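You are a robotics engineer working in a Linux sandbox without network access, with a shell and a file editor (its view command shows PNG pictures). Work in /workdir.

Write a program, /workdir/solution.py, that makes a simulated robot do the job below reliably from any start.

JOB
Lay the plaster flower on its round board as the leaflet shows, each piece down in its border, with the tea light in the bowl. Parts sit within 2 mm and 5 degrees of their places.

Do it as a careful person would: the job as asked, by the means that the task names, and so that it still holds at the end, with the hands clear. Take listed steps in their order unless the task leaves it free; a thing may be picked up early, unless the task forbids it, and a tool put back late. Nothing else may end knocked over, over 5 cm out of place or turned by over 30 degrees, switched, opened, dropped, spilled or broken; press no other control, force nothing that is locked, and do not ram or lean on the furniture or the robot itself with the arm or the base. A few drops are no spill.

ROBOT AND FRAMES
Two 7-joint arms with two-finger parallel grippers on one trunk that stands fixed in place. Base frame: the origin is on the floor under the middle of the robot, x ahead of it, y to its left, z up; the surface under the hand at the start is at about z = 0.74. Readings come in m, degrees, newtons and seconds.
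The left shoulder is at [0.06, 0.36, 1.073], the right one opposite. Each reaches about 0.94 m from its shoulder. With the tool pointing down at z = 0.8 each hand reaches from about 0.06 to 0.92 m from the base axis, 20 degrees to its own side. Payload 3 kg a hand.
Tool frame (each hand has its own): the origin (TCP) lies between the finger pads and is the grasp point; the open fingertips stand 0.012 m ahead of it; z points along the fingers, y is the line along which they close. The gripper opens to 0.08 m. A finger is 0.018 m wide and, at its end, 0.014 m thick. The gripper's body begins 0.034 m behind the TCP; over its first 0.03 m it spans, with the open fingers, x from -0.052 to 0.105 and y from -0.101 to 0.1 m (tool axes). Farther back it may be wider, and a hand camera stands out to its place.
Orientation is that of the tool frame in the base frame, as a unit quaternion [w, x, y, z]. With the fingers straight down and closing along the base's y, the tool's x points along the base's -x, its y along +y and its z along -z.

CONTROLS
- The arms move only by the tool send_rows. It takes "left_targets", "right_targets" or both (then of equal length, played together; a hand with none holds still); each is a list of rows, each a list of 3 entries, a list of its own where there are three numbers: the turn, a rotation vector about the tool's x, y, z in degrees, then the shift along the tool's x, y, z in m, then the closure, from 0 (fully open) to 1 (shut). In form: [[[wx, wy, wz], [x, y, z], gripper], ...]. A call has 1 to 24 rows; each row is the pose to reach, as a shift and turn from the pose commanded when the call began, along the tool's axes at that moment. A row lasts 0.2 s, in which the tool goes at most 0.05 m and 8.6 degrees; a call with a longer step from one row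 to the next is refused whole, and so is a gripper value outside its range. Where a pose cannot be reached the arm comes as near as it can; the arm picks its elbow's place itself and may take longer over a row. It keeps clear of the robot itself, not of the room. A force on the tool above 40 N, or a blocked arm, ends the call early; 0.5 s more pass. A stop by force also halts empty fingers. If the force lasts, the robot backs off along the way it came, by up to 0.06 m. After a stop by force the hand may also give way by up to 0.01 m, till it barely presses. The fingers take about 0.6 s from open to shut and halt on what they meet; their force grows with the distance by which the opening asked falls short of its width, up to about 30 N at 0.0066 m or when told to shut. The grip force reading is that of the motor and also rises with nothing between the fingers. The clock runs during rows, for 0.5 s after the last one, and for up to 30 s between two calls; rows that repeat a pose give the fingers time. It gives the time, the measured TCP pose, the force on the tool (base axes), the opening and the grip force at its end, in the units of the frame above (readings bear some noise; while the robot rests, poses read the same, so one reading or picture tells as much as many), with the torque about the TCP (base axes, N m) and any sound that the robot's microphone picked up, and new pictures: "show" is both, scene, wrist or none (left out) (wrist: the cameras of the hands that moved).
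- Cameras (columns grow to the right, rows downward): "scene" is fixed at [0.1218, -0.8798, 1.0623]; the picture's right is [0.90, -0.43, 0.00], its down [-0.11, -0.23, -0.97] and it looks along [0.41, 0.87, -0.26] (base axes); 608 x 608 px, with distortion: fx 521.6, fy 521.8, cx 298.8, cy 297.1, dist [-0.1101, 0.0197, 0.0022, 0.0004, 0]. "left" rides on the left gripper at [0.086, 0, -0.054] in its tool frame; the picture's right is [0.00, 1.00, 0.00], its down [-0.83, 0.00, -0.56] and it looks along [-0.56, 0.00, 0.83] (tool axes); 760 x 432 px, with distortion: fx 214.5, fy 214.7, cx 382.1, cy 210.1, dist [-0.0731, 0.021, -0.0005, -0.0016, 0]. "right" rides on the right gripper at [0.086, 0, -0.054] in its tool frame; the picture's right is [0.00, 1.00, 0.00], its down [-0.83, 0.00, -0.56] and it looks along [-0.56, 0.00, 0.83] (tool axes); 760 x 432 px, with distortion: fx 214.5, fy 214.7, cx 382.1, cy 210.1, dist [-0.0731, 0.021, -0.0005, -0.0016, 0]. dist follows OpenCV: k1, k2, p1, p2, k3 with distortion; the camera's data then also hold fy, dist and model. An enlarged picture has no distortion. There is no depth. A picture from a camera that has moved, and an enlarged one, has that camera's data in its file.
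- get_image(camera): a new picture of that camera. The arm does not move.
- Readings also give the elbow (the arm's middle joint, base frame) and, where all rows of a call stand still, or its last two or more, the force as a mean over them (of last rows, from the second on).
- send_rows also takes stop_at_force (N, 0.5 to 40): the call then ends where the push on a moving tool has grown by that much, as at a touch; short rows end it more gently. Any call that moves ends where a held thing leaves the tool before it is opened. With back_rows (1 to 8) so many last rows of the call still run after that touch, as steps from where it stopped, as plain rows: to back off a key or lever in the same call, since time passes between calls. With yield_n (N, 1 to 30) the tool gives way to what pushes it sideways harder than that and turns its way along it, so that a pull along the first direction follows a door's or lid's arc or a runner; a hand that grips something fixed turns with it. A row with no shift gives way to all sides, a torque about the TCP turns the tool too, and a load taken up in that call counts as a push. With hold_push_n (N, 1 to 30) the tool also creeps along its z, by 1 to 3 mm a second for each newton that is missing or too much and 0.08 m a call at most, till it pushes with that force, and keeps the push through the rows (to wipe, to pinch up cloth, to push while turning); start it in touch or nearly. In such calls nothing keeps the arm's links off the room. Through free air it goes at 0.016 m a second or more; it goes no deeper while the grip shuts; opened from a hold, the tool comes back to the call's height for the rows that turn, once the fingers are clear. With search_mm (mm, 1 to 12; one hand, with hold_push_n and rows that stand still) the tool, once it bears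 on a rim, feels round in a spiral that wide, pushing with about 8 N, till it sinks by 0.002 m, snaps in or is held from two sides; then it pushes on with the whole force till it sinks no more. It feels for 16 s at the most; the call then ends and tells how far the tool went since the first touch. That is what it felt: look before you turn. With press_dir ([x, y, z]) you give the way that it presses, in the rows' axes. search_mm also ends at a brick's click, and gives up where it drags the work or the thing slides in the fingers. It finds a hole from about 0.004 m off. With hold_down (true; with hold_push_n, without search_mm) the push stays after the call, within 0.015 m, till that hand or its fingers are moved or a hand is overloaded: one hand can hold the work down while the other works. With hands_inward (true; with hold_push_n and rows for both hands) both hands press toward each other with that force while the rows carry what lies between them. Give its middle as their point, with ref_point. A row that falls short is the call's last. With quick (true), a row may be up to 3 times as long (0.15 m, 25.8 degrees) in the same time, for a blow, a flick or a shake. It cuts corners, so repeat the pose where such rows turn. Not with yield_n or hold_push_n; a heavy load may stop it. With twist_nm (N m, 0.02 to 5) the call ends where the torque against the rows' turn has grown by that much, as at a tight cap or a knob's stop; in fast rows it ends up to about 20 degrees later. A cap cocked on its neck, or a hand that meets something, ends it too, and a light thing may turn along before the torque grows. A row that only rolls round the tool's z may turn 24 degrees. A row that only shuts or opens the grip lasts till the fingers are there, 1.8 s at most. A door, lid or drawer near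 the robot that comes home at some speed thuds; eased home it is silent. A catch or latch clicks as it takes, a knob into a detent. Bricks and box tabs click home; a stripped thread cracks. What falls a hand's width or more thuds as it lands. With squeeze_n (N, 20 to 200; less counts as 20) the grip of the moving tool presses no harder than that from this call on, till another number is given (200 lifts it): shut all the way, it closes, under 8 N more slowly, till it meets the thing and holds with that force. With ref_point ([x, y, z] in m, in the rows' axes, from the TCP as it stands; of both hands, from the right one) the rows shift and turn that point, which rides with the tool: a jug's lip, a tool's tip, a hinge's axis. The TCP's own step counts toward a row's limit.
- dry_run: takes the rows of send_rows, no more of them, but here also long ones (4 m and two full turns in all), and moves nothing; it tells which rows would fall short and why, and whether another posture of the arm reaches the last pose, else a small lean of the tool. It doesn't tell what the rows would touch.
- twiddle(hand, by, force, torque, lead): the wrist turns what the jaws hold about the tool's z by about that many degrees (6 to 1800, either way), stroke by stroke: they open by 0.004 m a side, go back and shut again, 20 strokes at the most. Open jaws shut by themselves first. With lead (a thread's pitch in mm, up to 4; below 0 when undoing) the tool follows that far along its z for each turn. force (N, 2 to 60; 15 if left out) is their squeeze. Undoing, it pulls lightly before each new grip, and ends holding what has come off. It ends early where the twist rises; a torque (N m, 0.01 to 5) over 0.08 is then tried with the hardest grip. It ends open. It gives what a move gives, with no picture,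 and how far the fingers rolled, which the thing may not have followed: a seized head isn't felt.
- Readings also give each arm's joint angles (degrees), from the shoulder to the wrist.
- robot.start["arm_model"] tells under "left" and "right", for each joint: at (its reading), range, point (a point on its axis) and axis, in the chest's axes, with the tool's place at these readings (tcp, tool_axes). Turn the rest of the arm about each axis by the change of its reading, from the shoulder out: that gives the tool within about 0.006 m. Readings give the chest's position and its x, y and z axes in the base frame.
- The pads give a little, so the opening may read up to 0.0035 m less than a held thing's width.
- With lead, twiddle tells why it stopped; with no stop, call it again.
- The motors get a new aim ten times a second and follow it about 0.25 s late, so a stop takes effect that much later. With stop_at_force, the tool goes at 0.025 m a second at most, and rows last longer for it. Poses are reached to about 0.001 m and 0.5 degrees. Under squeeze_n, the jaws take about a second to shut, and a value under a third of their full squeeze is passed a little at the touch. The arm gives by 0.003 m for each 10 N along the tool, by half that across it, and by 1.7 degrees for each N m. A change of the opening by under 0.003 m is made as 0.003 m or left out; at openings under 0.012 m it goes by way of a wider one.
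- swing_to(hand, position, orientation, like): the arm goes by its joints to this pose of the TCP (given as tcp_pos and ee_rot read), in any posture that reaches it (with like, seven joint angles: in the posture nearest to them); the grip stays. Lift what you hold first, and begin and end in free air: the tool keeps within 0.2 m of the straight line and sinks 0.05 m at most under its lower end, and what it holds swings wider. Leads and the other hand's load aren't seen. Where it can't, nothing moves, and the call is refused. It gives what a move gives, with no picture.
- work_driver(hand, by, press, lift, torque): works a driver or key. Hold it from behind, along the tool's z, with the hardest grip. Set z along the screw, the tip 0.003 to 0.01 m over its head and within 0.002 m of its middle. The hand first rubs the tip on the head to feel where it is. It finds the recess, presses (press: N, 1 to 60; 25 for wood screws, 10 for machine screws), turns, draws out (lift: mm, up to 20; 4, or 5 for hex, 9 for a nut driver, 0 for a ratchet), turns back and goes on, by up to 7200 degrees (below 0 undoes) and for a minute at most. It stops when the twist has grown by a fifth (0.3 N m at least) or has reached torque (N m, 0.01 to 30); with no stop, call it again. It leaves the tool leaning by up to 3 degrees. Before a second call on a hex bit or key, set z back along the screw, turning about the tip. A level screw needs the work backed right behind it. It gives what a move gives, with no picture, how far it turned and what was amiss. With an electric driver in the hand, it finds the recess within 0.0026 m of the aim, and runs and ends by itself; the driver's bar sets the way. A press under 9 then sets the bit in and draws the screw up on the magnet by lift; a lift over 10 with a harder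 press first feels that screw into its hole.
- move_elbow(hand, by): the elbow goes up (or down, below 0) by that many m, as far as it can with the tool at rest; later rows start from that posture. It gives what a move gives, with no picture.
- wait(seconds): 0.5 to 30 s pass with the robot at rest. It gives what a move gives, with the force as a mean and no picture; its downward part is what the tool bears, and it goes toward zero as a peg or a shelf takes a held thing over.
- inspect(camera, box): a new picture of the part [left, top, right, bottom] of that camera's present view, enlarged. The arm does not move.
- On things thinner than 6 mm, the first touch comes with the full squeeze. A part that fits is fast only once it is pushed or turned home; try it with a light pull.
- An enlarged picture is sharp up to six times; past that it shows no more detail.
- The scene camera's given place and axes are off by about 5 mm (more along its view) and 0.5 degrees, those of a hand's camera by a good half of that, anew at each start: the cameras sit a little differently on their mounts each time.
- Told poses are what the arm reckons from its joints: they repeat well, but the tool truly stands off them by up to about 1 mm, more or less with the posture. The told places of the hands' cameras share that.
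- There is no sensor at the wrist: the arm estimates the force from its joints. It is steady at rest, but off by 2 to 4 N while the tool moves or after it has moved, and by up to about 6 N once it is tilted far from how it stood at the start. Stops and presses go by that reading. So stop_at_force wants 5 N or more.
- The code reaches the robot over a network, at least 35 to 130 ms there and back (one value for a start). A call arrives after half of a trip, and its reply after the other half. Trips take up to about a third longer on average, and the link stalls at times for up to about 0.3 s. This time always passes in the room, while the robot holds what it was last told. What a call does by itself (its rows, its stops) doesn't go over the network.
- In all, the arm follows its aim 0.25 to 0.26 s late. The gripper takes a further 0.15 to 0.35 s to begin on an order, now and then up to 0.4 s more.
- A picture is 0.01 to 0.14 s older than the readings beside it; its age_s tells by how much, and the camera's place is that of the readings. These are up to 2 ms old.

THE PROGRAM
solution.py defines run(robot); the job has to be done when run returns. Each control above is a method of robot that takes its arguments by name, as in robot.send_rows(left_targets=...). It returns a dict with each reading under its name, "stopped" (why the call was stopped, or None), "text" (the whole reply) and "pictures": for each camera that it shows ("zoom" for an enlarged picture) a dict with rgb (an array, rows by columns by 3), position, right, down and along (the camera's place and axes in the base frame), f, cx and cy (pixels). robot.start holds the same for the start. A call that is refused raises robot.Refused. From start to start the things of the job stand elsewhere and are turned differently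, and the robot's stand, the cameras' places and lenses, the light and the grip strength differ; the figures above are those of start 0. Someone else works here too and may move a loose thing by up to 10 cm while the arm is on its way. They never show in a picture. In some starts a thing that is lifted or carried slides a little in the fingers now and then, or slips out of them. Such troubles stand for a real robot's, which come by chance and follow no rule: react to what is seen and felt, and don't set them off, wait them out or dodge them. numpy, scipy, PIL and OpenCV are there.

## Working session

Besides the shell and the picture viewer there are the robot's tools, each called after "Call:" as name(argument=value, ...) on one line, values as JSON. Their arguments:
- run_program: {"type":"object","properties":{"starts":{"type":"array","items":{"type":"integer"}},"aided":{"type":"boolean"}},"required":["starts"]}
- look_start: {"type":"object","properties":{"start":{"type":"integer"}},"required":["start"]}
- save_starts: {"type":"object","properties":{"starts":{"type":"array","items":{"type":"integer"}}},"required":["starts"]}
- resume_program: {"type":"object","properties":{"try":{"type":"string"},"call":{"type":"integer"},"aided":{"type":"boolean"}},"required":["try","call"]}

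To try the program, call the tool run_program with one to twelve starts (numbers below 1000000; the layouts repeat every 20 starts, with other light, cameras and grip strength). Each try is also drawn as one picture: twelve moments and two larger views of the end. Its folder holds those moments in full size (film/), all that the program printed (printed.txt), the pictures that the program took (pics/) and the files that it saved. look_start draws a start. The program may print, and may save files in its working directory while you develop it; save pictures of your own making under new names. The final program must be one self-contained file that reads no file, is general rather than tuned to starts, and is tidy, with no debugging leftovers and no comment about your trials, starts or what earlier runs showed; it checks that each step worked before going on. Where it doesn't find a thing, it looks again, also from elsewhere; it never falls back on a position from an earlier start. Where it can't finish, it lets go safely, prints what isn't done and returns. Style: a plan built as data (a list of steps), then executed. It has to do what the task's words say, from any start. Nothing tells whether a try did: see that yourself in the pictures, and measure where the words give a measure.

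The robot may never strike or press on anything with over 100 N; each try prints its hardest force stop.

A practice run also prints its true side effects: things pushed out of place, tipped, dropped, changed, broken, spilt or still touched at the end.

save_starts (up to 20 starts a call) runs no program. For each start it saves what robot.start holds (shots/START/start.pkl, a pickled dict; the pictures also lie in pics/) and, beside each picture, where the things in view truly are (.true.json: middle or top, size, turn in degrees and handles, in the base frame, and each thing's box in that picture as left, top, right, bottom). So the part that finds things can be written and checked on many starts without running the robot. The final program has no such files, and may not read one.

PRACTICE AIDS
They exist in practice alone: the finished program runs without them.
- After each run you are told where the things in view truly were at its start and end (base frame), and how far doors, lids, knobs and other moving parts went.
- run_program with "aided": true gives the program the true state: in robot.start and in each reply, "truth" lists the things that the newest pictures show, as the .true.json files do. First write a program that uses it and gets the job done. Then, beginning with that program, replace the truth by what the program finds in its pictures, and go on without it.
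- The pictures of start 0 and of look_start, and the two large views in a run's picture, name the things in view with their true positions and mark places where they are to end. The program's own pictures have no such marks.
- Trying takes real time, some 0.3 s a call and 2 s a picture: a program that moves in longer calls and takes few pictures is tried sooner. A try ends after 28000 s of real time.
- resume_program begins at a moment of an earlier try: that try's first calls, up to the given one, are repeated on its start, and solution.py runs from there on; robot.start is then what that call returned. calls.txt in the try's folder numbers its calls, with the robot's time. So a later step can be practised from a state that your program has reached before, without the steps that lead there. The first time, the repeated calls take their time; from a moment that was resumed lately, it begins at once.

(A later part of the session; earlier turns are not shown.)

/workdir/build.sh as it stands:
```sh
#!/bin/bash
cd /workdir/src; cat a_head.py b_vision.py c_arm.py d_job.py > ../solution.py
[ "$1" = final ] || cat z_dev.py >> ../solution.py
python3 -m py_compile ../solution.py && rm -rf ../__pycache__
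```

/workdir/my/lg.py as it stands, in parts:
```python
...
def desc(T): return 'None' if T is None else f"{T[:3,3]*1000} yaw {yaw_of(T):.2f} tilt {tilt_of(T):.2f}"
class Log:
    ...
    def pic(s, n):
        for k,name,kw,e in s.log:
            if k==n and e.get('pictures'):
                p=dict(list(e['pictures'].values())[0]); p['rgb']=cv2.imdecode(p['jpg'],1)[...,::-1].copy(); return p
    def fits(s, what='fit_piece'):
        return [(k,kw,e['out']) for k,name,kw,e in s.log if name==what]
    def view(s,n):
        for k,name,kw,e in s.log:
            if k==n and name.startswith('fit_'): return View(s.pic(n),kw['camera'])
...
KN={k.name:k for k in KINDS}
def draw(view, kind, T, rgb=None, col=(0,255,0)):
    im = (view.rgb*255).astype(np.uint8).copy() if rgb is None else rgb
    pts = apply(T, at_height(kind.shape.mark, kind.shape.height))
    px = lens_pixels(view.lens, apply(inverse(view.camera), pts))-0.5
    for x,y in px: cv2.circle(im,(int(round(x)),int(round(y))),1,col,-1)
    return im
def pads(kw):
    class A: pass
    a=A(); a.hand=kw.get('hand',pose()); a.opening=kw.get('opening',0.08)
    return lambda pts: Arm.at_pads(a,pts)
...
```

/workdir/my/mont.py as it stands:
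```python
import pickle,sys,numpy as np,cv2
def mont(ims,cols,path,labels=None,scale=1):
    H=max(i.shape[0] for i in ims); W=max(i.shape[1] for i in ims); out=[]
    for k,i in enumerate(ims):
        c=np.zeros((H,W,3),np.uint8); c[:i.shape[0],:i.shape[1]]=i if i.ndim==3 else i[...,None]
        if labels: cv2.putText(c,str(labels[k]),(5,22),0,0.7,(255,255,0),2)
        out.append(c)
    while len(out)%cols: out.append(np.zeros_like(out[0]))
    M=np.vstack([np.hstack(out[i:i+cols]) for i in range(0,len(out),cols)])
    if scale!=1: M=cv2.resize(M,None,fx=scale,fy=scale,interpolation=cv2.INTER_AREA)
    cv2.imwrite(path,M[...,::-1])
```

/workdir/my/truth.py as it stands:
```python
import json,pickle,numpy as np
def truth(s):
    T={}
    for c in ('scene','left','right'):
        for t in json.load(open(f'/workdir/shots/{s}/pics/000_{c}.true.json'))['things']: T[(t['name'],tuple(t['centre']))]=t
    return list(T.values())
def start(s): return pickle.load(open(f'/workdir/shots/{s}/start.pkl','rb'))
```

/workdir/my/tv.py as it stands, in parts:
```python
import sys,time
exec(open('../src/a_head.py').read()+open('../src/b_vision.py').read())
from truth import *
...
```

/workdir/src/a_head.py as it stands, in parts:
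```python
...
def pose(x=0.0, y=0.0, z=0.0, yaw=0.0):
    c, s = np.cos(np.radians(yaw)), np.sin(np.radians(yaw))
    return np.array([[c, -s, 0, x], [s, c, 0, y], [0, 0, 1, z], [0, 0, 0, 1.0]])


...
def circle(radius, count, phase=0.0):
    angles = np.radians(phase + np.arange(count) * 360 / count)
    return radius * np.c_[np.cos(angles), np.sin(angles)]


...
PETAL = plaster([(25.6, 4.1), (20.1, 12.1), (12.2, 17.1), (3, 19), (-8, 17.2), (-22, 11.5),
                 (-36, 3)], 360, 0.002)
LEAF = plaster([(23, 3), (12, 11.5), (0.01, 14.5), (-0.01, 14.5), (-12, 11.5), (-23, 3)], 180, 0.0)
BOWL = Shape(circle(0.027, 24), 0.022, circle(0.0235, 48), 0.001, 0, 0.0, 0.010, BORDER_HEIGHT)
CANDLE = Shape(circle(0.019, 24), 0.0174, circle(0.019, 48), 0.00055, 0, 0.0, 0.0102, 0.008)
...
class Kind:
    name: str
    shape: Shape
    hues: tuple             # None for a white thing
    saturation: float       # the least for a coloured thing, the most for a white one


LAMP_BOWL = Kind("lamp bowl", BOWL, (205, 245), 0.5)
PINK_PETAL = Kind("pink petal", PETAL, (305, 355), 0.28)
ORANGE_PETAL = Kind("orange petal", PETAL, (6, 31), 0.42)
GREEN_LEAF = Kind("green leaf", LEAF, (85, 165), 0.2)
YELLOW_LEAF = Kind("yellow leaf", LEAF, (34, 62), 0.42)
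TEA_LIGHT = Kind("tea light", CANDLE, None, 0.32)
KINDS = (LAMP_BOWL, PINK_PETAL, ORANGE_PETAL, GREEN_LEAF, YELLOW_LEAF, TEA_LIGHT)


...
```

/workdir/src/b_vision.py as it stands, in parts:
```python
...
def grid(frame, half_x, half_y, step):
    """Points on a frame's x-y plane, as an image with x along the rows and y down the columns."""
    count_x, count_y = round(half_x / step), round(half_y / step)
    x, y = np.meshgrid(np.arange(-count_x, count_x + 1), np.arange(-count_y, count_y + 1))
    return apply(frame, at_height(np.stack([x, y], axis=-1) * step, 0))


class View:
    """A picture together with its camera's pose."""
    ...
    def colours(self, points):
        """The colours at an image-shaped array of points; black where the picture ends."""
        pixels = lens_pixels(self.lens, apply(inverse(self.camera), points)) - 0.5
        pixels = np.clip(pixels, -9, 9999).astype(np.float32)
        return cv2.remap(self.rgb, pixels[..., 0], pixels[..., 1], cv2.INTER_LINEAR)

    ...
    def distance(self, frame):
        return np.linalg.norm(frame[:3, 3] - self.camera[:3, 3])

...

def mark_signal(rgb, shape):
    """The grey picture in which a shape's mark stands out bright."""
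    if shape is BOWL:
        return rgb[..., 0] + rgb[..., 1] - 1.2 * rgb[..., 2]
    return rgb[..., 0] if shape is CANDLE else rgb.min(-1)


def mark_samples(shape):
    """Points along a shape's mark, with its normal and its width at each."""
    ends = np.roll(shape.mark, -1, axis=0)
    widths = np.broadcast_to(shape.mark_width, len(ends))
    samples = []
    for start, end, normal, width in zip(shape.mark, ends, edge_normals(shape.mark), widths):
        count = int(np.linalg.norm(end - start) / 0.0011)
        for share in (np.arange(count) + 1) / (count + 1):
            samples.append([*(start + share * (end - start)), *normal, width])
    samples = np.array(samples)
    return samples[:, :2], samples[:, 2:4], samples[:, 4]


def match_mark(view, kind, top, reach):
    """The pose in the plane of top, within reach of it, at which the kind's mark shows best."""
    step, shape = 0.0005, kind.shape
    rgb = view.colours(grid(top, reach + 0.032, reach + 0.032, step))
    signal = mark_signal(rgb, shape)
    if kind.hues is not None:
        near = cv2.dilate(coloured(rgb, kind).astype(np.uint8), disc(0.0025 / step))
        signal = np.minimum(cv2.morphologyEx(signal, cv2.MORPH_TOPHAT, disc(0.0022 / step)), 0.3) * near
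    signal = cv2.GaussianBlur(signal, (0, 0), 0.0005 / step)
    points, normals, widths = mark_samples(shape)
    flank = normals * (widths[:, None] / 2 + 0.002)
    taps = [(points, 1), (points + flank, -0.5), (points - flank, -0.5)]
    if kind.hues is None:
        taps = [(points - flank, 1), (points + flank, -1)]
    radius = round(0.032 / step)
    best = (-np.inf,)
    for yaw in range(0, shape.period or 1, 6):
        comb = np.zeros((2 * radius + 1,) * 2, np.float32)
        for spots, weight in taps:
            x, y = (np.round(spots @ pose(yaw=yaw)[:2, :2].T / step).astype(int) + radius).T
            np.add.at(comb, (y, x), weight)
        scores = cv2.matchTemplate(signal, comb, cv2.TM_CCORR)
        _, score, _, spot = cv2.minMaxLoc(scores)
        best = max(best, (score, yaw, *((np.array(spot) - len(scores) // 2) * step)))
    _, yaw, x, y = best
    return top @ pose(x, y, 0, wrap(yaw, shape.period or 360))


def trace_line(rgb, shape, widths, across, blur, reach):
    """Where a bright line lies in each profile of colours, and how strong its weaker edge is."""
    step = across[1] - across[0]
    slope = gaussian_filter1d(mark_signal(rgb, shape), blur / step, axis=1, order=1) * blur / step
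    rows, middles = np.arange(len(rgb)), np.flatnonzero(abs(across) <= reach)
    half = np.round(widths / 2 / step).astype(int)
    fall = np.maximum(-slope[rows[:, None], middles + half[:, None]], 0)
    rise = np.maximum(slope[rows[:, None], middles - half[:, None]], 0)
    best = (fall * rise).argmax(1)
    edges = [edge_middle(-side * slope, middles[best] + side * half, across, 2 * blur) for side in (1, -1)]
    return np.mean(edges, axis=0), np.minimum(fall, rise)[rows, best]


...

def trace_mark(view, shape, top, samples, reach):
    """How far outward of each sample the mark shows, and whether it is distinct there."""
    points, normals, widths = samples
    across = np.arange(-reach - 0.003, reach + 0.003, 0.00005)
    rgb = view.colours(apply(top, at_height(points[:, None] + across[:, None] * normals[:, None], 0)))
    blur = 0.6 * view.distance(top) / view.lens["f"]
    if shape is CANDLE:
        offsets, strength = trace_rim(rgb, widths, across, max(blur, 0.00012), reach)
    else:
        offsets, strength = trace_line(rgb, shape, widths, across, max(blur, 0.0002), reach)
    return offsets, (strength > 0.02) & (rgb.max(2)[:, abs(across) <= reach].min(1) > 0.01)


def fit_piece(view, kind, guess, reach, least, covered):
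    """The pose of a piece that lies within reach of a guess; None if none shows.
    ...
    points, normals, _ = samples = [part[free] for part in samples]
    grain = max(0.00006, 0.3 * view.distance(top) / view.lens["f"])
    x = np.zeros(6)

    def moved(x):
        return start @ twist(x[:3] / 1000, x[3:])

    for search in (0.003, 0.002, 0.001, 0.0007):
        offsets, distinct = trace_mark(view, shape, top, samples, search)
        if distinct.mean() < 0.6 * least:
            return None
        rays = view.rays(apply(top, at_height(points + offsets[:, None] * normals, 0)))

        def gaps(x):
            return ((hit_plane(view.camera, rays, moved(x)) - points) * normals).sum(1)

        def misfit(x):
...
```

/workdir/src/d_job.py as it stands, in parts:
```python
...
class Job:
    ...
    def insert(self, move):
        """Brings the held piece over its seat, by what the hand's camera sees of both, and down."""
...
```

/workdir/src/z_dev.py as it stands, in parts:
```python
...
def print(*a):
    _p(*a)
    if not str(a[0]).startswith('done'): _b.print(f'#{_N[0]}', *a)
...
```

```bash
cd /workdir; grep -v "see_board\|see_held\|look_for\|open_to" runs/006_start27/dev.txt | cut -c1-250 | awk '!s[$0]++' | grep -v "CHECK\|lower\|^done" | head -60; grep -n -B9 -A22 "#341 " runs/006_start37/dev.txt | cut -c1-220; python3 - <<'E'
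import sys; sys.path.insert(0,'/workdir/my')
from lg import *
L=Log('006_start37')
ims=[];lab=[]
for k,kw,out in L.fits():
    if 330<k<362 and len(ims)<6:
        ims.append(draw(L.view(k),KN[kw['kind']],out if out is not None else kw['guess'])); lab.append(str(k))
mont(ims,2,'/workdir/my/m.png',lab,0.8)
E
```

```text
   #15 t=22.2 find_leaflet: [ 887.29 -111.22  740.  ] yaw 0.00 tilt 0.00
   #22 t=37.8 calibrate: left mount [-87.73  -1.44  54.95] board [714.87 -46.89 752.  ] yaw 30.90 tilt 0.00
   #31 t=57.5 calibrate: right mount [-88.81   1.22  56.14] board [715.27 -46.12 752.  ] yaw 31.25 tilt 0.00
   #37 t=59.6 scan: left 2 loose, tubs []
   #41 t=66.6 scan: right 3 loose, tubs []
   #50 t=70.9 scan: left 8 loose, tubs []
   #58 t=76.5 scan: right 14 loose, tubs []
   #60 t=81.9 choose: left lamp bowl cost 0.38 direct from [673.77 170.84 740.  ] yaw -0.00 tilt 0.00 to [715.27 -46.12 752.  ] yaw -13.75 tilt 0.00 grip [ 0.  0. 22.] yaw -60.00 tilt 0.00
   #66 t=92.5 STOPPED stopped in row 5 (left hand): the held thing left the tool; the commanded pose is now the measured one
trying again: the left arm was stopped: stopped in row 5 (left hand): the held thing left the tool; the commanded pose is now the measured one
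   #72 t=99.9 scan: left 14 loose, tubs []
   #73 t=99.9 choose: left lamp bowl cost 0.38 direct from [674.   172.36 740.  ] yaw 0.00 tilt 0.00 to [715.27 -46.12 752.  ] yaw -13.75 tilt 0.00 grip [ 0.  0. 22.] yaw -60.00 tilt 0.00
   #92 t=124.9 choose: left pink petal cost 0.79 direct from [671.81 415.87 740.  ] yaw -46.08 tilt 0.00 to [639.12 -47.78 752.  ] yaw -179.23 tilt 0.00 grip [ 2.  0. 20.] yaw 0.00 tilt 0.00
   #111 t=152.8 choose: left pink petal cost 0.91 direct from [501.75 136.91 740.  ] yaw 118.52 tilt 0.00 to [752.27  19.58 752.  ] yaw 60.81 tilt 0.00 grip [ 2.  0. 20.] yaw 180.00 tilt 0.00
   #132 t=186.9 choose: right pink petal cost 2.23 direct from [596.67 213.95 740.  ] yaw -1.96 tilt 0.00 to [ 753.92 -111.98  752.  ] yaw -59.10 tilt 0.00 grip [ 2.  0. 20.] yaw 180.00 tilt 0.00
   #152 t=218.0 choose: right orange petal cost 0.29 direct from [ 559.36 -252.16  740.  ] yaw -100.22 tilt 0.00 to [ 678.87 -112.8   752.  ] yaw -118.76 tilt 0.00 grip [ 2.  0. 20.] yaw 180.00 tilt 0.00
   #171 t=243.1 choose: right orange petal cost 0.34 direct from [ 513.44 -419.14  740.  ] yaw 103.31 tilt 0.00 to [675.75  18.73 752.  ] yaw 121.24 tilt 0.00 grip [ 2.  0. 20.] yaw 0.00 tilt 0.00
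trying again: a orange petal isn't where it was
   #176 t=251.8 scan: right 9 loose, tubs []
   #177 t=251.8 choose: right orange petal cost 0.32 direct from [ 488.65 -364.19  740.  ] yaw 108.56 tilt 0.00 to [675.75  18.73 752.  ] yaw 121.24 tilt 0.00 grip [ 2.  0. 20.] yaw 0.00 tilt 0.00
   #196 t=281.3 choose: right orange petal cost 1.95 direct from [ 779.51 -324.54  740.  ] yaw -24.50 tilt 0.00 to [791.97 -44.66 752.  ] yaw 1.22 tilt 0.00 grip [ 2.    0.   21.25] yaw 0.00 tilt 8.00
   #216 t=310.0 choose: right green leaf cost 0.38 direct from [ 710.28 -460.27  740.  ] yaw 41.52 tilt 0.00 to [ 621.09 -103.23  752.  ] yaw 31.24 tilt 0.00 grip [ 0.  0. 20.] yaw 0.00 tilt 0.00
   #235 t=336.7 choose: right green leaf cost 0.91 direct from [ 802.71 -395.08  740.  ] yaw 74.39 tilt 0.00 to [712.95  63.86 752.  ] yaw 91.22 tilt 0.00 grip [ 0.  0. 20.] yaw 0.00 tilt 0.00
   #254 t=363.8 choose: right green leaf cost 3.18 direct from [ 730.46 -245.02  740.  ] yaw 8.06 tilt 0.00 to [812.51 -99.51 752.  ] yaw -28.78 tilt 0.00 grip [ 0.    0.   21.25] yaw 0.00 tilt 8.00
   #275 t=395.6 choose: left yellow leaf cost 0.15 direct from [513.98 220.17 740.  ] yaw -17.85 tilt 0.00 to [618.74   6.59 752.  ] yaw -28.79 tilt 0.00 grip [ 0.  0. 20.] yaw 0.00 tilt 0.00
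   #296 t=427.7 choose: right yellow leaf cost 0.35 direct from [503.89  27.72 740.  ] yaw -39.77 tilt 0.00 to [ 716.7 -156.6  752. ] yaw -89.16 tilt 0.00 grip [ 0.  0. 20.] yaw 180.00 tilt 0.00
trying again: no hand can get at a yellow leaf
not done: lay the yellow leaves; put the tea light in the bowl; take the hands clear
cpu 35.111478617
234-   #326 t=462.4 open_to: 38.0 -> 37.8 force 0.1
235-   #328 t=464.4 see_board: [643.98  47.27 751.82] yaw 118.71 tilt 0.09 n=17
236-   #329 t=464.4 look_for: yellow leaf [753.86  44.56 751.46] yaw -1.57 tilt 0.49
237-   #329 t=464.4 check: CHECK yellow leaf [-0.08 -0.23  0.  ] yaw -0.27 tilt 0.00
238-   #330 t=464.4 choose: left yellow leaf cost 3.26 direct from [804.04 364.62 740.  ] yaw 63.33 tilt 0.00 to [591.14 143.75 752.  ] yaw 118.71 tilt 0.00 grip [ 0.    0.   21.25] yaw 180.00 tilt 8.00
239-   #333 t=471.6 look_for: yellow leaf [803.81 364.73 739.65] yaw 63.33 tilt 0.23
240-   #335 t=475.6 lower: left 0.55 mm force [-0.7, 0.5, 2.3] joints [-13.0, 63.6, 17.1, 66.4, -10.3, 55.6, -115.2]
241-   #336 t=477.1 open_to: 0.0 -> 27.7 force 28.8
242-   #340 t=485.2 see_board: [644.14  47.34 751.81] yaw 118.77 tilt 0.08 n=28
243:   #341 t=485.2 look_for: yellow leaf None
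244-trying again: the yellow leaf doesn't show between the fingers
245-   #342 t=486.7 open_to: 0.0 -> 27.7 force 28.9
246-   #344 t=492.2 STOPPED stopped in row 13 (left hand): the force on the tool changed by as much as was asked; the commanded pose now lies on the row's line, as far along as the tool got
247-   #344 t=492.2 lower: left 3.35 mm force [-0.3, 1.3, 2.1] joints [12.5, 28.0, 1.9, 135.0, -2.5, 17.2, -37.0]
248-   #345 t=493.8 open_to: 38.0 -> 37.8 force 0.0
249-   #349 t=498.4 look_for: yellow leaf [541.7  233.27 739.22] yaw -52.39 tilt 0.30
250-   #349 t=498.4 scan: left 2 loose, tubs []
251-   #350 t=498.4 choose: left yellow leaf cost 0.03 direct from [541.4  233.34 740.  ] yaw -52.39 tilt 0.00 to [591.19 143.75 752.  ] yaw -61.23 tilt 0.00 grip [ 0.  0. 20.] yaw 0.00 tilt 0.00
252-   #352 t=501.3 look_for: yellow leaf [541.13 233.06 739.6 ] yaw -52.20 tilt 0.18
253-   #354 t=505.2 lower: left 0.10 mm force [-1.0, -0.5, 2.9] joints [12.3, 28.3, 1.9, 135.5, -3.1, 15.9, -35.5]
254-   #355 t=506.8 open_to: 0.0 -> 27.7 force 29.6
255-   #358 t=511.2 see_board: [643.68  47.32 751.77] yaw 118.65 tilt 0.07 n=28
256-   #359 t=511.2 look_for: yellow leaf [591.1  142.81 784.18] yaw -60.77 tilt 0.37
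257-   #359 t=511.2 see_held: grip [-0.63 -0.02 20.62] [ 0.21 -0.01] yaw -0.25 off [ 0.79 -0.53 32.18] yaw 0.45 tilt 0.37
258-   #361 t=513.6 see_board: [644.05  47.59 751.8 ] yaw 118.78 tilt 0.06 n=25
259-   #362 t=513.6 look_for: yellow leaf [590.66 143.71 762.15] yaw -61.59 tilt 0.42
260-   #362 t=513.6 see_held: grip [-0.64 -0.01 20.64] [ 0.25 -0.06] yaw -0.26 off [-0.   -0.34 10.42] yaw -0.24 tilt 0.36
261-   #364 t=517.8 lower: left -0.25 mm force [0.0, -0.3, 1.3] joints [16.8, 33.9, 4.8, 120.5, -6.0, 25.8, -35.2]
262-   #365 t=519.2 open_to: 38.0 -> 37.8 force 0.0
263-   #367 t=521.1 see_board: [644.16  47.5  752.02] yaw 118.79 tilt 0.12 n=26
264-   #368 t=521.1 look_for: yellow leaf [590.7  144.4  751.63] yaw 118.88 tilt 0.15
265-   #368 t=521.1 check: CHECK yellow leaf [0.68 0.19 0.  ] yaw 0.09 tilt 0.00
```

View /workdir/my/m.png

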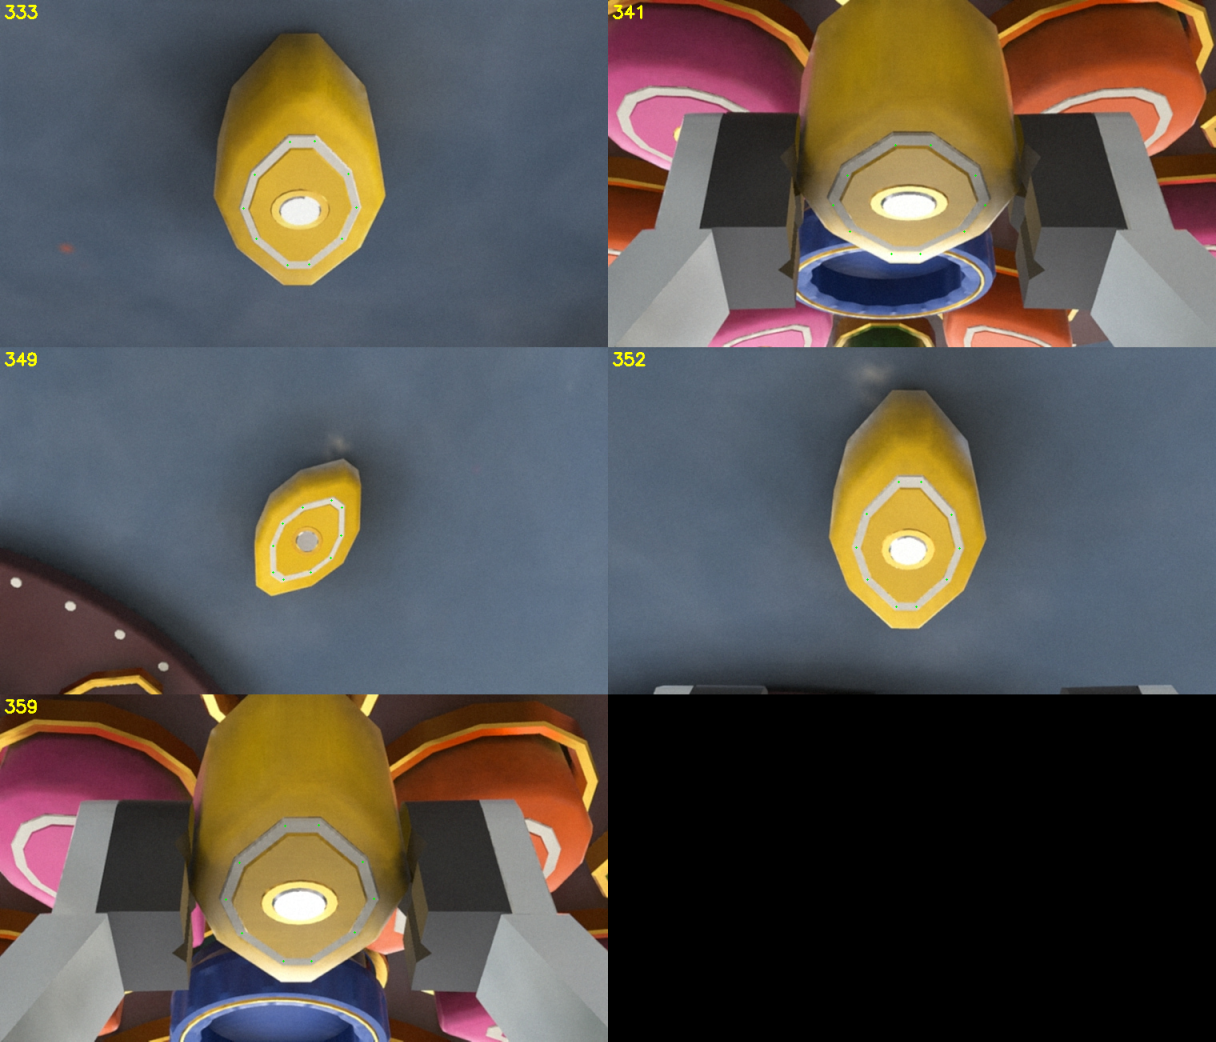

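```bash
cd /workdir && cat > my/dbg.py <<'E'
import sys; sys.path.insert(0,'/workdir/my')
from lg import *
import lg
def dbg(L,k,kw,save=None):
    view=View(L.pic(k),kw['camera']); kind=KN[kw['kind']]; shape=kind.shape
    rec=[]
    orig=lg.trace_mark
    def tm(view,shape,top,samples,reach):
        o,d=orig(view,shape,top,samples,reach); rec.append((top,samples,o,d,reach)); return o,d
    lg.trace_mark=tm
    out=lg.fit_piece(view,kind,kw['guess'],kw['reach'],kw['least'],pads(kw))
    lg.trace_mark=orig
    print(k,kw['kind'],'guess',desc(kw['guess']),'out',desc(out))
    for top,s,o,d,r in rec: print('   ',r,desc(top@pose(z=-shape.height)),'distinct',d.mean().round(2),'close',(d&(abs(o)<0.00032)).mean().round(2))
    top,s,o,d,r=rec[-1]
    rgb=view.colours(grid(top,0.032,0.022,0.0001)); im=(np.clip(rgb,0,1)*255).astype(np.uint8).copy()
    for p,n,oo,dd in zip(s[0],s[1],o,d):
        q=(p+oo*n)/0.0001+[320,220]; cv2.circle(im,(int(round(q[0])),int(round(q[1]))),2,(0,255,0) if dd else (255,0,0),-1)
        q=p/0.0001+[320,220]; cv2.circle(im,(int(round(q[0])),int(round(q[1]))),1,(0,0,0),-1)
    return im
if __name__=='__main__':
    L=Log(sys.argv[1]); ks=[int(a) for a in sys.argv[2:]]
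    ims=[dbg(L,k,kw) for k,kw,out in L.fits() if k in ks]
    mont(ims,2,'/workdir/my/m.png',ks,1)
E
python3 my/dbg.py 006_start37 341 359
```

```text
341 yellow leaf guess [590.96 143.43 785.15] yaw 119.07 tilt 0.19 out None
    0.003 [590.48 144.31 785.15] yaw 119.07 tilt 0.19 distinct 0.77 close 0.55
    0.002 [592.32 143.63 785.26] yaw 118.85 tilt 4.49 distinct 0.77 close 0.64
    0.001 [592.33 144.05 785.38] yaw 118.90 tilt 4.90 distinct 0.74 close 0.62
    0.0007 [590.51 147.28 786.68] yaw 120.45 tilt 4.04 distinct 0.74 close 0.59
359 yellow leaf guess [590.85 143.39 784.8 ] yaw -61.02 tilt 0.16 out [591.12 142.79 784.17] yaw -60.89 tilt 0.33
    0.003 [590.6  143.82 784.8 ] yaw -61.02 tilt 0.16 distinct 0.92 close 0.83
    0.002 [591.21 142.69 784.13] yaw -60.85 tilt 0.28 distinct 0.94 close 0.94
    0.001 [591.11 142.81 784.17] yaw -60.85 tilt 0.36 distinct 0.91 close 0.91
    0.0007 [591.14 142.78 784.16] yaw -60.93 tilt 0.29 distinct 0.92 close 0.92
```

View /workdir/my/m.png

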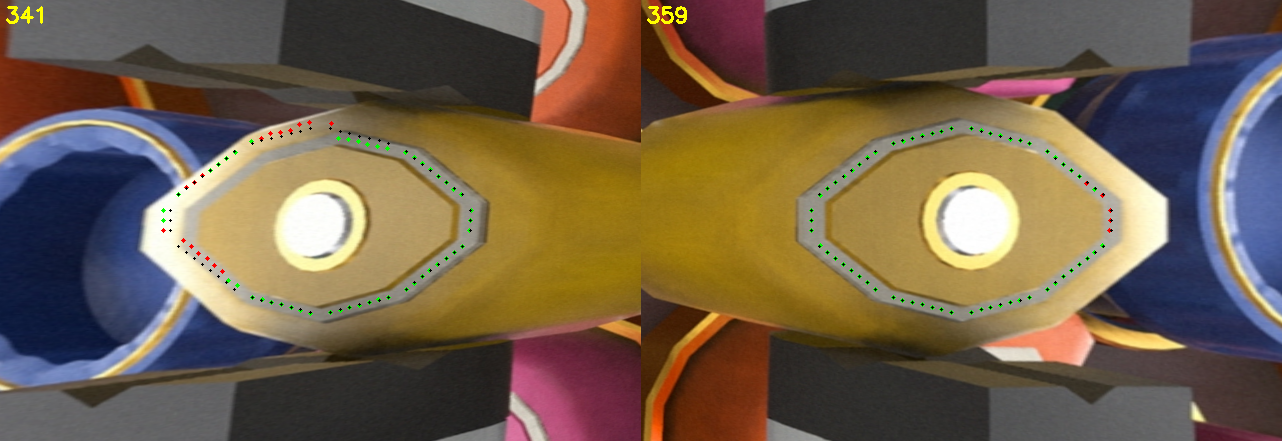

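```bash
cd /workdir && python3 - <<'E'
p='src/a_head.py'; s=open(p).read()
a=s.index('    saturation: float'); b=s.index('KINDS = (')
s=s[:a]+'''    saturation: float       # the least for a coloured thing, the most for a white one
    contrast: tuple         # the mix of red, green and blue in which its mark stands out bright


LAMP_BOWL = Kind("lamp bowl", BOWL, (205, 245), 0.5, (1, 1, -1.2))
PINK_PETAL = Kind("pink petal", PETAL, (305, 355), 0.28, (-0.7, 1, 0))
ORANGE_PETAL = Kind("orange petal", PETAL, (6, 31), 0.42, (-0.7, 0, 1))
GREEN_LEAF = Kind("green leaf", LEAF, (85, 165), 0.2, (1, -0.6, 0))
YELLOW_LEAF = Kind("yellow leaf", LEAF, (34, 62), 0.42, (-0.7, 0, 1))
TEA_LIGHT = Kind("tea light", CANDLE, None, 0.32, (1, 0, 0))
'''+s[b:]
open(p,'w').write(s)
p='src/b_vision.py'; s=open(p).read()
a=s.index('def mark_signal('); b=s.index('def mark_samples')
s=s[:a]+s[b:]
s=s.replace("    signal = mark_signal(rgb, shape)\n","    signal = rgb @ np.float32(kind.contrast)\n")
s=s.replace('''def trace_line(rgb, shape, widths, across, blur, reach):
    """Where a bright line lies in each profile of colours, and how strong its weaker edge is."""''','''def trace_line(signal, widths, across, blur, reach):
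    """Where a bright line lies in each profile, and how strong its weaker edge is."""''')
s=s.replace("gaussian_filter1d(mark_signal(rgb, shape), blur","gaussian_filter1d(signal, blur").replace("rows, middles = np.arange(len(rgb)), np.flatnonzero","rows, middles = np.arange(len(signal)), np.flatnonzero")
s=s.replace("def trace_mark(view, shape, top","def trace_mark(view, kind, top").replace("    if shape is CANDLE:\n        offsets","    if kind is TEA_LIGHT:\n        offsets")
s=s.replace("trace_line(rgb, shape, widths, across, max","trace_line(rgb @ kind.contrast, widths, across, max").replace("trace_mark(view, shape, top, samples, search)","trace_mark(view, kind, top, samples, search)")
open(p,'w').write(s)
E
cat > my/t4.py <<'E'
import sys,glob,os,time; sys.path.insert(0,'/workdir/my')
from lg import *
import lg, dataclasses
def share_fit(L,k,kw,kind,view=None):
    view=view or View(L.pic(k),kw['camera']); rec=[]; orig=lg.trace_mark
    def tm(*a):
        o,d=orig(*a); rec.append((a,o,d)); return o,d
    lg.trace_mark=tm
    out=lg.fit_piece(view,kind,kw['guess'],kw['reach'],0.3,pads(kw)); lg.trace_mark=orig
    if out is None: return None,0
    (v,kd,top,s,r),o,d=rec[-1]; top=out@pose(z=kind.shape.height)
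    o,d=orig(v,kd,top,s,0.0007); grain=max(0.00006,0.3*v.distance(top)/v.lens['f'])
    return out,(d&(abs(o)<0.0002+2*grain)).mean()
if __name__=='__main__':
    runs=sys.argv[1:]
    base={'pink petal':(0,1),'orange petal':(0,2),'yellow leaf':(0,2),'green leaf':(1,0)}
    R={}
    for run in runs:
        L=Log(run)
        for k,kw,out in L.fits():
            if kw['kind'] not in base: continue
            view=View(L.pic(k),kw['camera']); d=view.distance(kw['guess'])
            cls='held' if kw['reach']==0.008 else 'far' if kw['reach']>0.02 else 'near'
            if cls!='far' and k%2 and out is not None: continue
            for al in (0,0.5,0.8):
                c=[0,0,0]; c[base[kw['kind']][0]]=-al; c[base[kw['kind']][1]]=1
                kind=dataclasses.replace(KN[kw['kind']],contrast=tuple(c))
                T,sh=share_fit(L,k,kw,kind,view)
                R.setdefault((kw['kind'],cls,al),[]).append((sh, np.nan if T is None or out is None else np.linalg.norm(T[:3,3]-out[:3,3])*1000, np.nan if T is None or cls!='far' else T[2,3]*1000-740))
    for key in sorted(R):
        a=np.array(R[key]); print(key,len(a),'share lowest',np.sort(a[:,0])[:5],'mean %.3f'%a[:,0].mean(),'diff max %.2f'%np.nanmax(a[:,1]), 'z %.2f+-%.2f'%(np.nanmean(a[:,2]),np.nanstd(a[:,2])) if key[1]=='far' else '')
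E
(python3 my/t4.py 005_start21 005_start22 005_start23 006_start24 > my/o1.txt &  python3 my/t4.py 006_start26 006_start27 006_start29 006_start36 006_start37 > my/o2.txt; wait); cat my/o1.txt my/o2.txt
```

```text
('green leaf', 'far', 0) 12 share lowest [1. 1. 1. 1. 1.] mean 1.000 diff max 0.25 z -0.32+-0.41
('green leaf', 'far', 0.5) 12 share lowest [1. 1. 1. 1. 1.] mean 1.000 diff max 0.55 z -0.37+-0.43
('green leaf', 'far', 0.8) 12 share lowest [1. 1. 1. 1. 1.] mean 1.000 diff max 1.10 z -0.48+-0.47
('green leaf', 'held', 0) 12 share lowest [1. 1. 1. 1. 1.] mean 1.000 diff max 0.05 
('green leaf', 'held', 0.5) 12 share lowest [1. 1. 1. 1. 1.] mean 1.000 diff max 0.12 
('green leaf', 'held', 0.8) 12 share lowest [1. 1. 1. 1. 1.] mean 1.000 diff max 0.20 
('green leaf', 'near', 0) 8 share lowest [1. 1. 1. 1. 1.] mean 1.000 diff max 0.07 
('green leaf', 'near', 0.5) 8 share lowest [1. 1. 1. 1. 1.] mean 1.000 diff max 0.12 
('green leaf', 'near', 0.8) 8 share lowest [1. 1. 1. 1. 1.] mean 1.000 diff max 0.14 
('orange petal', 'far', 0) 13 share lowest [1. 1. 1. 1. 1.] mean 1.000 diff max 0.16 z -0.93+-0.52
('orange petal', 'far', 0.5) 13 share lowest [1. 1. 1. 1. 1.] mean 1.000 diff max 0.16 z -0.94+-0.51
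('orange petal', 'far', 0.8) 13 share lowest [1. 1. 1. 1. 1.] mean 1.000 diff max 0.33 z -0.97+-0.53
('orange petal', 'held', 0) 13 share lowest [0.81 0.82 0.98 0.98 0.98] mean 0.962 diff max 0.01 
('orange petal', 'held', 0.5) 13 share lowest [0.84 0.87 0.98 0.98 0.98] mean 0.968 diff max 0.38 
('orange petal', 'held', 0.8) 13 share lowest [0.89 0.9  0.98 0.98 0.98] mean 0.975 diff max 0.56 
('orange petal', 'near', 0) 13 share lowest [0.98 0.98 0.98 0.98 0.98] mean 0.986 diff max 0.01 
('orange petal', 'near', 0.5) 13 share lowest [0.98 0.98 0.98 0.98 0.98] mean 0.987 diff max 0.05 
('orange petal', 'near', 0.8) 13 share lowest [0.98 0.98 0.98 0.98 0.99] mean 0.991 diff max 0.06 
('pink petal', 'far', 0) 14 share lowest [1. 1. 1. 1. 1.] mean 1.000 diff max 0.14 z -0.62+-0.46
('pink petal', 'far', 0.5) 14 share lowest [1. 1. 1. 1. 1.] mean 1.000 diff max 0.49 z -0.71+-0.40
('pink petal', 'far', 0.8) 14 share lowest [1. 1. 1. 1. 1.] mean 1.000 diff max 0.97 z -0.83+-0.36
('pink petal', 'held', 0) 12 share lowest [0.93 0.98 0.98 0.98 0.98] mean 0.982 diff max 0.04 
('pink petal', 'held', 0.5) 12 share lowest [0.98 0.98 0.98 0.98 0.98] mean 0.986 diff max 0.17 
('pink petal', 'held', 0.8) 12 share lowest [0.98 0.98 0.98 0.98 0.98] mean 0.986 diff max 0.23 
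('pink petal', 'near', 0) 12 share lowest [0.98 0.98 0.98 0.98 0.98] mean 0.987 diff max 0.06 
('pink petal', 'near', 0.5) 12 share lowest [0.98 0.98 0.98 0.99 0.99] mean 0.990 diff max 0.13 
('pink petal', 'near', 0.8) 12 share lowest [0.98 0.98 0.98 0.98 0.98] mean 0.987 diff max 0.17 
('yellow leaf', 'far', 0) 12 share lowest [1. 1. 1. 1. 1.] mean 1.000 diff max 0.24 z -0.70+-0.85
('yellow leaf', 'far', 0.5) 12 share lowest [1. 1. 1. 1. 1.] mean 1.000 diff max 1.21 z -0.83+-0.66
('yellow leaf', 'far', 0.8) 12 share lowest [1. 1. 1. 1. 1.] mean 1.000 diff max 2.11 z -0.92+-0.52
('yellow leaf', 'held', 0) 12 share lowest [0.95 1.   1.   1.   1.  ] mean 0.996 diff max 0.03 
('yellow leaf', 'held', 0.5) 12 share lowest [1. 1. 1. 1. 1.] mean 1.000 diff max 0.27 
('yellow leaf', 'held', 0.8) 12 share lowest [1. 1. 1. 1. 1.] mean 1.000 diff max 0.38 
('yellow leaf', 'near', 0) 12 share lowest [1. 1. 1. 1. 1.] mean 1.000 diff max 0.01 
('yellow leaf', 'near', 0.5) 12 share lowest [1. 1. 1. 1. 1.] mean 1.000 diff max 0.07 
('yellow leaf', 'near', 0.8) 12 share lowest [1. 1. 1. 1. 1.] mean 1.000 diff max 0.08 
('green leaf', 'far', 0) 16 share lowest [1. 1. 1. 1. 1.] mean 1.000 diff max 0.16 z -0.35+-0.59
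('green leaf', 'far', 0.5) 16 share lowest [1. 1. 1. 1. 1.] mean 1.000 diff max 0.69 z -0.50+-0.51
('green leaf', 'far', 0.8) 16 share lowest [1. 1. 1. 1. 1.] mean 1.000 diff max 1.62 z -0.69+-0.54
('green leaf', 'held', 0) 17 share lowest [0.88 1.   1.   1.   1.  ] mean 0.993 diff max 0.06 
('green leaf', 'held', 0.5) 17 share lowest [0.8  0.97 1.   1.   1.  ] mean 0.987 diff max 0.16 
('green leaf', 'held', 0.8) 17 share lowest [0.55 0.97 1.   1.   1.  ] mean 0.971 diff max 0.28 
('green leaf', 'near', 0) 16 share lowest [1. 1. 1. 1. 1.] mean 1.000 diff max 0.05 
('green leaf', 'near', 0.5) 16 share lowest [1. 1. 1. 1. 1.] mean 1.000 diff max 0.11 
('green leaf', 'near', 0.8) 16 share lowest [1. 1. 1. 1. 1.] mean 1.000 diff max 0.19 
('orange petal', 'far', 0) 17 share lowest [1. 1. 1. 1. 1.] mean 1.000 diff max 0.21 z -0.74+-0.58
('orange petal', 'far', 0.5) 17 share lowest [1. 1. 1. 1. 1.] mean 1.000 diff max 0.78 z -0.81+-0.51
('orange petal', 'far', 0.8) 17 share lowest [1. 1. 1. 1. 1.] mean 1.000 diff max 1.61 z -0.88+-0.50
('orange petal', 'held', 0) 15 share lowest [0.98 0.98 0.98 0.98 0.98] mean 0.987 diff max 0.02 
('orange petal', 'held', 0.5) 15 share lowest [0.98 0.98 0.98 0.98 0.98] mean 0.987 diff max 0.12 
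('orange petal', 'held', 0.8) 15 share lowest [0.98 0.98 0.98 0.98 0.98] mean 0.987 diff max 0.15 
('orange petal', 'near', 0) 15 share lowest [0.   0.   0.98 0.98 1.  ] mean 0.863 diff max 0.01 
('orange petal', 'near', 0.5) 15 share lowest [0.   0.   0.98 0.98 0.98] mean 0.862 diff max 0.09 
('orange petal', 'near', 0.8) 15 share lowest [0.   0.   0.98 0.98 0.99] mean 0.863 diff max 0.17 
('pink petal', 'far', 0) 16 share lowest [0.99 1.   1.   1.   1.  ] mean 0.999 diff max 0.22 z -0.64+-0.65
('pink petal', 'far', 0.5) 16 share lowest [0.99 1.   1.   1.   1.  ] mean 0.999 diff max 0.58 z -0.80+-0.61
('pink petal', 'far', 0.8) 16 share lowest [0.99 1.   1.   1.   1.  ] mean 0.999 diff max 1.17 z -0.98+-0.61
('pink petal', 'held', 0) 15 share lowest [0.96 0.98 0.98 0.98 0.98] mean 0.990 diff max 0.05 
('pink petal', 'held', 0.5) 15 share lowest [0.98 0.98 0.98 0.98 0.98] mean 0.992 diff max 0.23 
('pink petal', 'held', 0.8) 15 share lowest [0.98 0.98 0.98 0.98 0.98] mean 0.992 diff max 0.31 
('pink petal', 'near', 0) 18 share lowest [0.98 0.98 0.98 0.98 0.98] mean 0.992 diff max 0.03 
('pink petal', 'near', 0.5) 18 share lowest [0.98 0.98 0.98 0.98 0.98] mean 0.991 diff max 0.08 
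('pink petal', 'near', 0.8) 18 share lowest [0.98 0.98 0.98 0.98 0.98] mean 0.991 diff max 0.15 
('yellow leaf', 'far', 0) 16 share lowest [1. 1. 1. 1. 1.] mean 1.000 diff max 0.26 z -0.50+-0.64
('yellow leaf', 'far', 0.5) 16 share lowest [1. 1. 1. 1. 1.] mean 1.000 diff max 1.51 z -0.73+-0.49
('yellow leaf', 'far', 0.8) 16 share lowest [1. 1. 1. 1. 1.] mean 1.000 diff max 2.43 z -0.92+-0.46
('yellow leaf', 'held', 0) 17 share lowest [0.65 0.91 0.98 0.98 1.  ] mean 0.972 diff max 0.06 
('yellow leaf', 'held', 0.5) 17 share lowest [0.86 1.   1.   1.   1.  ] mean 0.992 diff max 0.32 
('yellow leaf', 'held', 0.8) 17 share lowest [0.92 1.   1.   1.   1.  ] mean 0.996 diff max 0.47 
('yellow leaf', 'near', 0) 15 share lowest [1. 1. 1. 1. 1.] mean 1.000 diff max 0.02 
('yellow leaf', 'near', 0.5) 15 share lowest [1. 1. 1. 1. 1.] mean 1.000 diff max 0.24 
('yellow leaf', 'near', 0.8) 15 share lowest [1. 1. 1. 1. 1.] mean 1.000 diff max 0.40 
```

```bash
cd /workdir && sed -i 's/0.2, (1, -0.6, 0))/0.2, (1, -0.2, 0))/; s/0.28, (-0.7, 1, 0))/0.28, (-0.5, 1, 0))/' src/a_head.py && grep -n "= Kind(" src/a_head.py && ./build.sh && ls runs && python3 - <<'E'
import sys,json; sys.path.insert(0,'/workdir/my')
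from truth import *
for s in range(20):
    T=truth(s); b=[t for t in T if t['name']=='flower board']; l=[t for t in T if t['name']=='leaflet']
    print(s, b[0]['centre'] if b else None, b[0]['yaw'] if b else None, (l[0]['centre'],l[0]['yaw'],l[0]['size']) if l else None)
E
```

```text
151:LAMP_BOWL = Kind("lamp bowl", BOWL, (205, 245), 0.5, (1, 1, -1.2))
152:PINK_PETAL = Kind("pink petal", PETAL, (305, 355), 0.28, (-0.5, 1, 0))
153:ORANGE_PETAL = Kind("orange petal", PETAL, (6, 31), 0.42, (-0.7, 0, 1))
154:GREEN_LEAF = Kind("green leaf", LEAF, (85, 165), 0.2, (1, -0.2, 0))
155:YELLOW_LEAF = Kind("yellow leaf", LEAF, (34, 62), 0.42, (-0.7, 0, 1))
156:TEA_LIGHT = Kind("tea light", CANDLE, None, 0.32, (1, 0, 0))
002_start0
003_start0
004_start0
005_start21
005_start22
005_start23
006_start24
006_start26
006_start27
006_start29
006_start36
006_start37
0 [0.541, -0.016, 0.749] -93.0 ([0.845, 0.037, 0.873], -93.0, [0.42, 0.193, 0.265])
1 [0.411, -0.053, 0.749] -91.0 ([0.734, 0.043, 0.873], -98.0, [0.42, 0.193, 0.265])
2 [0.421, 0.04, 0.749] 84.0 ([0.731, 0.012, 0.873], -89.0, [0.42, 0.193, 0.265])
3 [0.538, 0.067, 0.749] 85.0 None
4 [0.427, 0.043, 0.749] -91.0 ([0.734, 0.021, 0.873], -93.0, [0.42, 0.193, 0.265])
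5 [0.545, -0.064, 0.749] -89.0 ([0.858, -0.113, 0.873], -94.0, [0.42, 0.193, 0.265])
6 [0.457, -0.106, 0.749] -92.0 ([0.777, -0.111, 0.873], -82.0, [0.42, 0.193, 0.265])
7 [0.715, -0.046, 0.749] -179.0 None
8 [0.525, -0.05, 0.749] -90.0 ([0.818, 0.015, 0.873], -95.0, [0.42, 0.193, 0.265])
9 [0.431, -0.108, 0.749] -86.0 ([0.767, -0.235, 0.873], -83.0, [0.42, 0.193, 0.265])
10 [0.422, 0.036, 0.749] -89.0 ([0.714, 0.032, 0.873], -90.0, [0.42, 0.193, 0.265])
11 [0.475, 0.1, 0.749] -90.0 ([0.816, 0.19, 0.873], -94.0, [0.42, 0.193, 0.265])
12 [0.503, -0.156, 0.749] -89.0 ([0.875, -0.169, 0.873], -84.0, [0.42, 0.193, 0.265])
13 [0.434, -0.083, 0.749] 4.0 ([0.763, 0.029, 0.873], -100.0, [0.42, 0.193, 0.265])
14 [0.454, 0.055, 0.749] -91.0 ([0.817, 0.137, 0.873], -82.0, [0.42, 0.193, 0.265])
15 [0.519, 0.032, 0.749] -174.0 ([0.813, 0.056, 0.873], -94.0, [0.42, 0.193, 0.265])
16 [0.628, -0.046, 0.749] -3.0 ([0.916, 0.004, 0.873], -87.0, [0.42, 0.193, 0.265])
17 [0.644, 0.048, 0.749] -91.0 ([0.932, 0.056, 0.873], -84.0, [0.42, 0.193, 0.265])
18 [0.475, -0.1, 0.749] -90.0 ([0.777, -0.199, 0.873], -92.0, [0.42, 0.193, 0.265])
19 [0.437, -0.114, 0.749] -88.0 ([0.812, -0.065, 0.873], -94.0, [0.42, 0.193, 0.265])
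```

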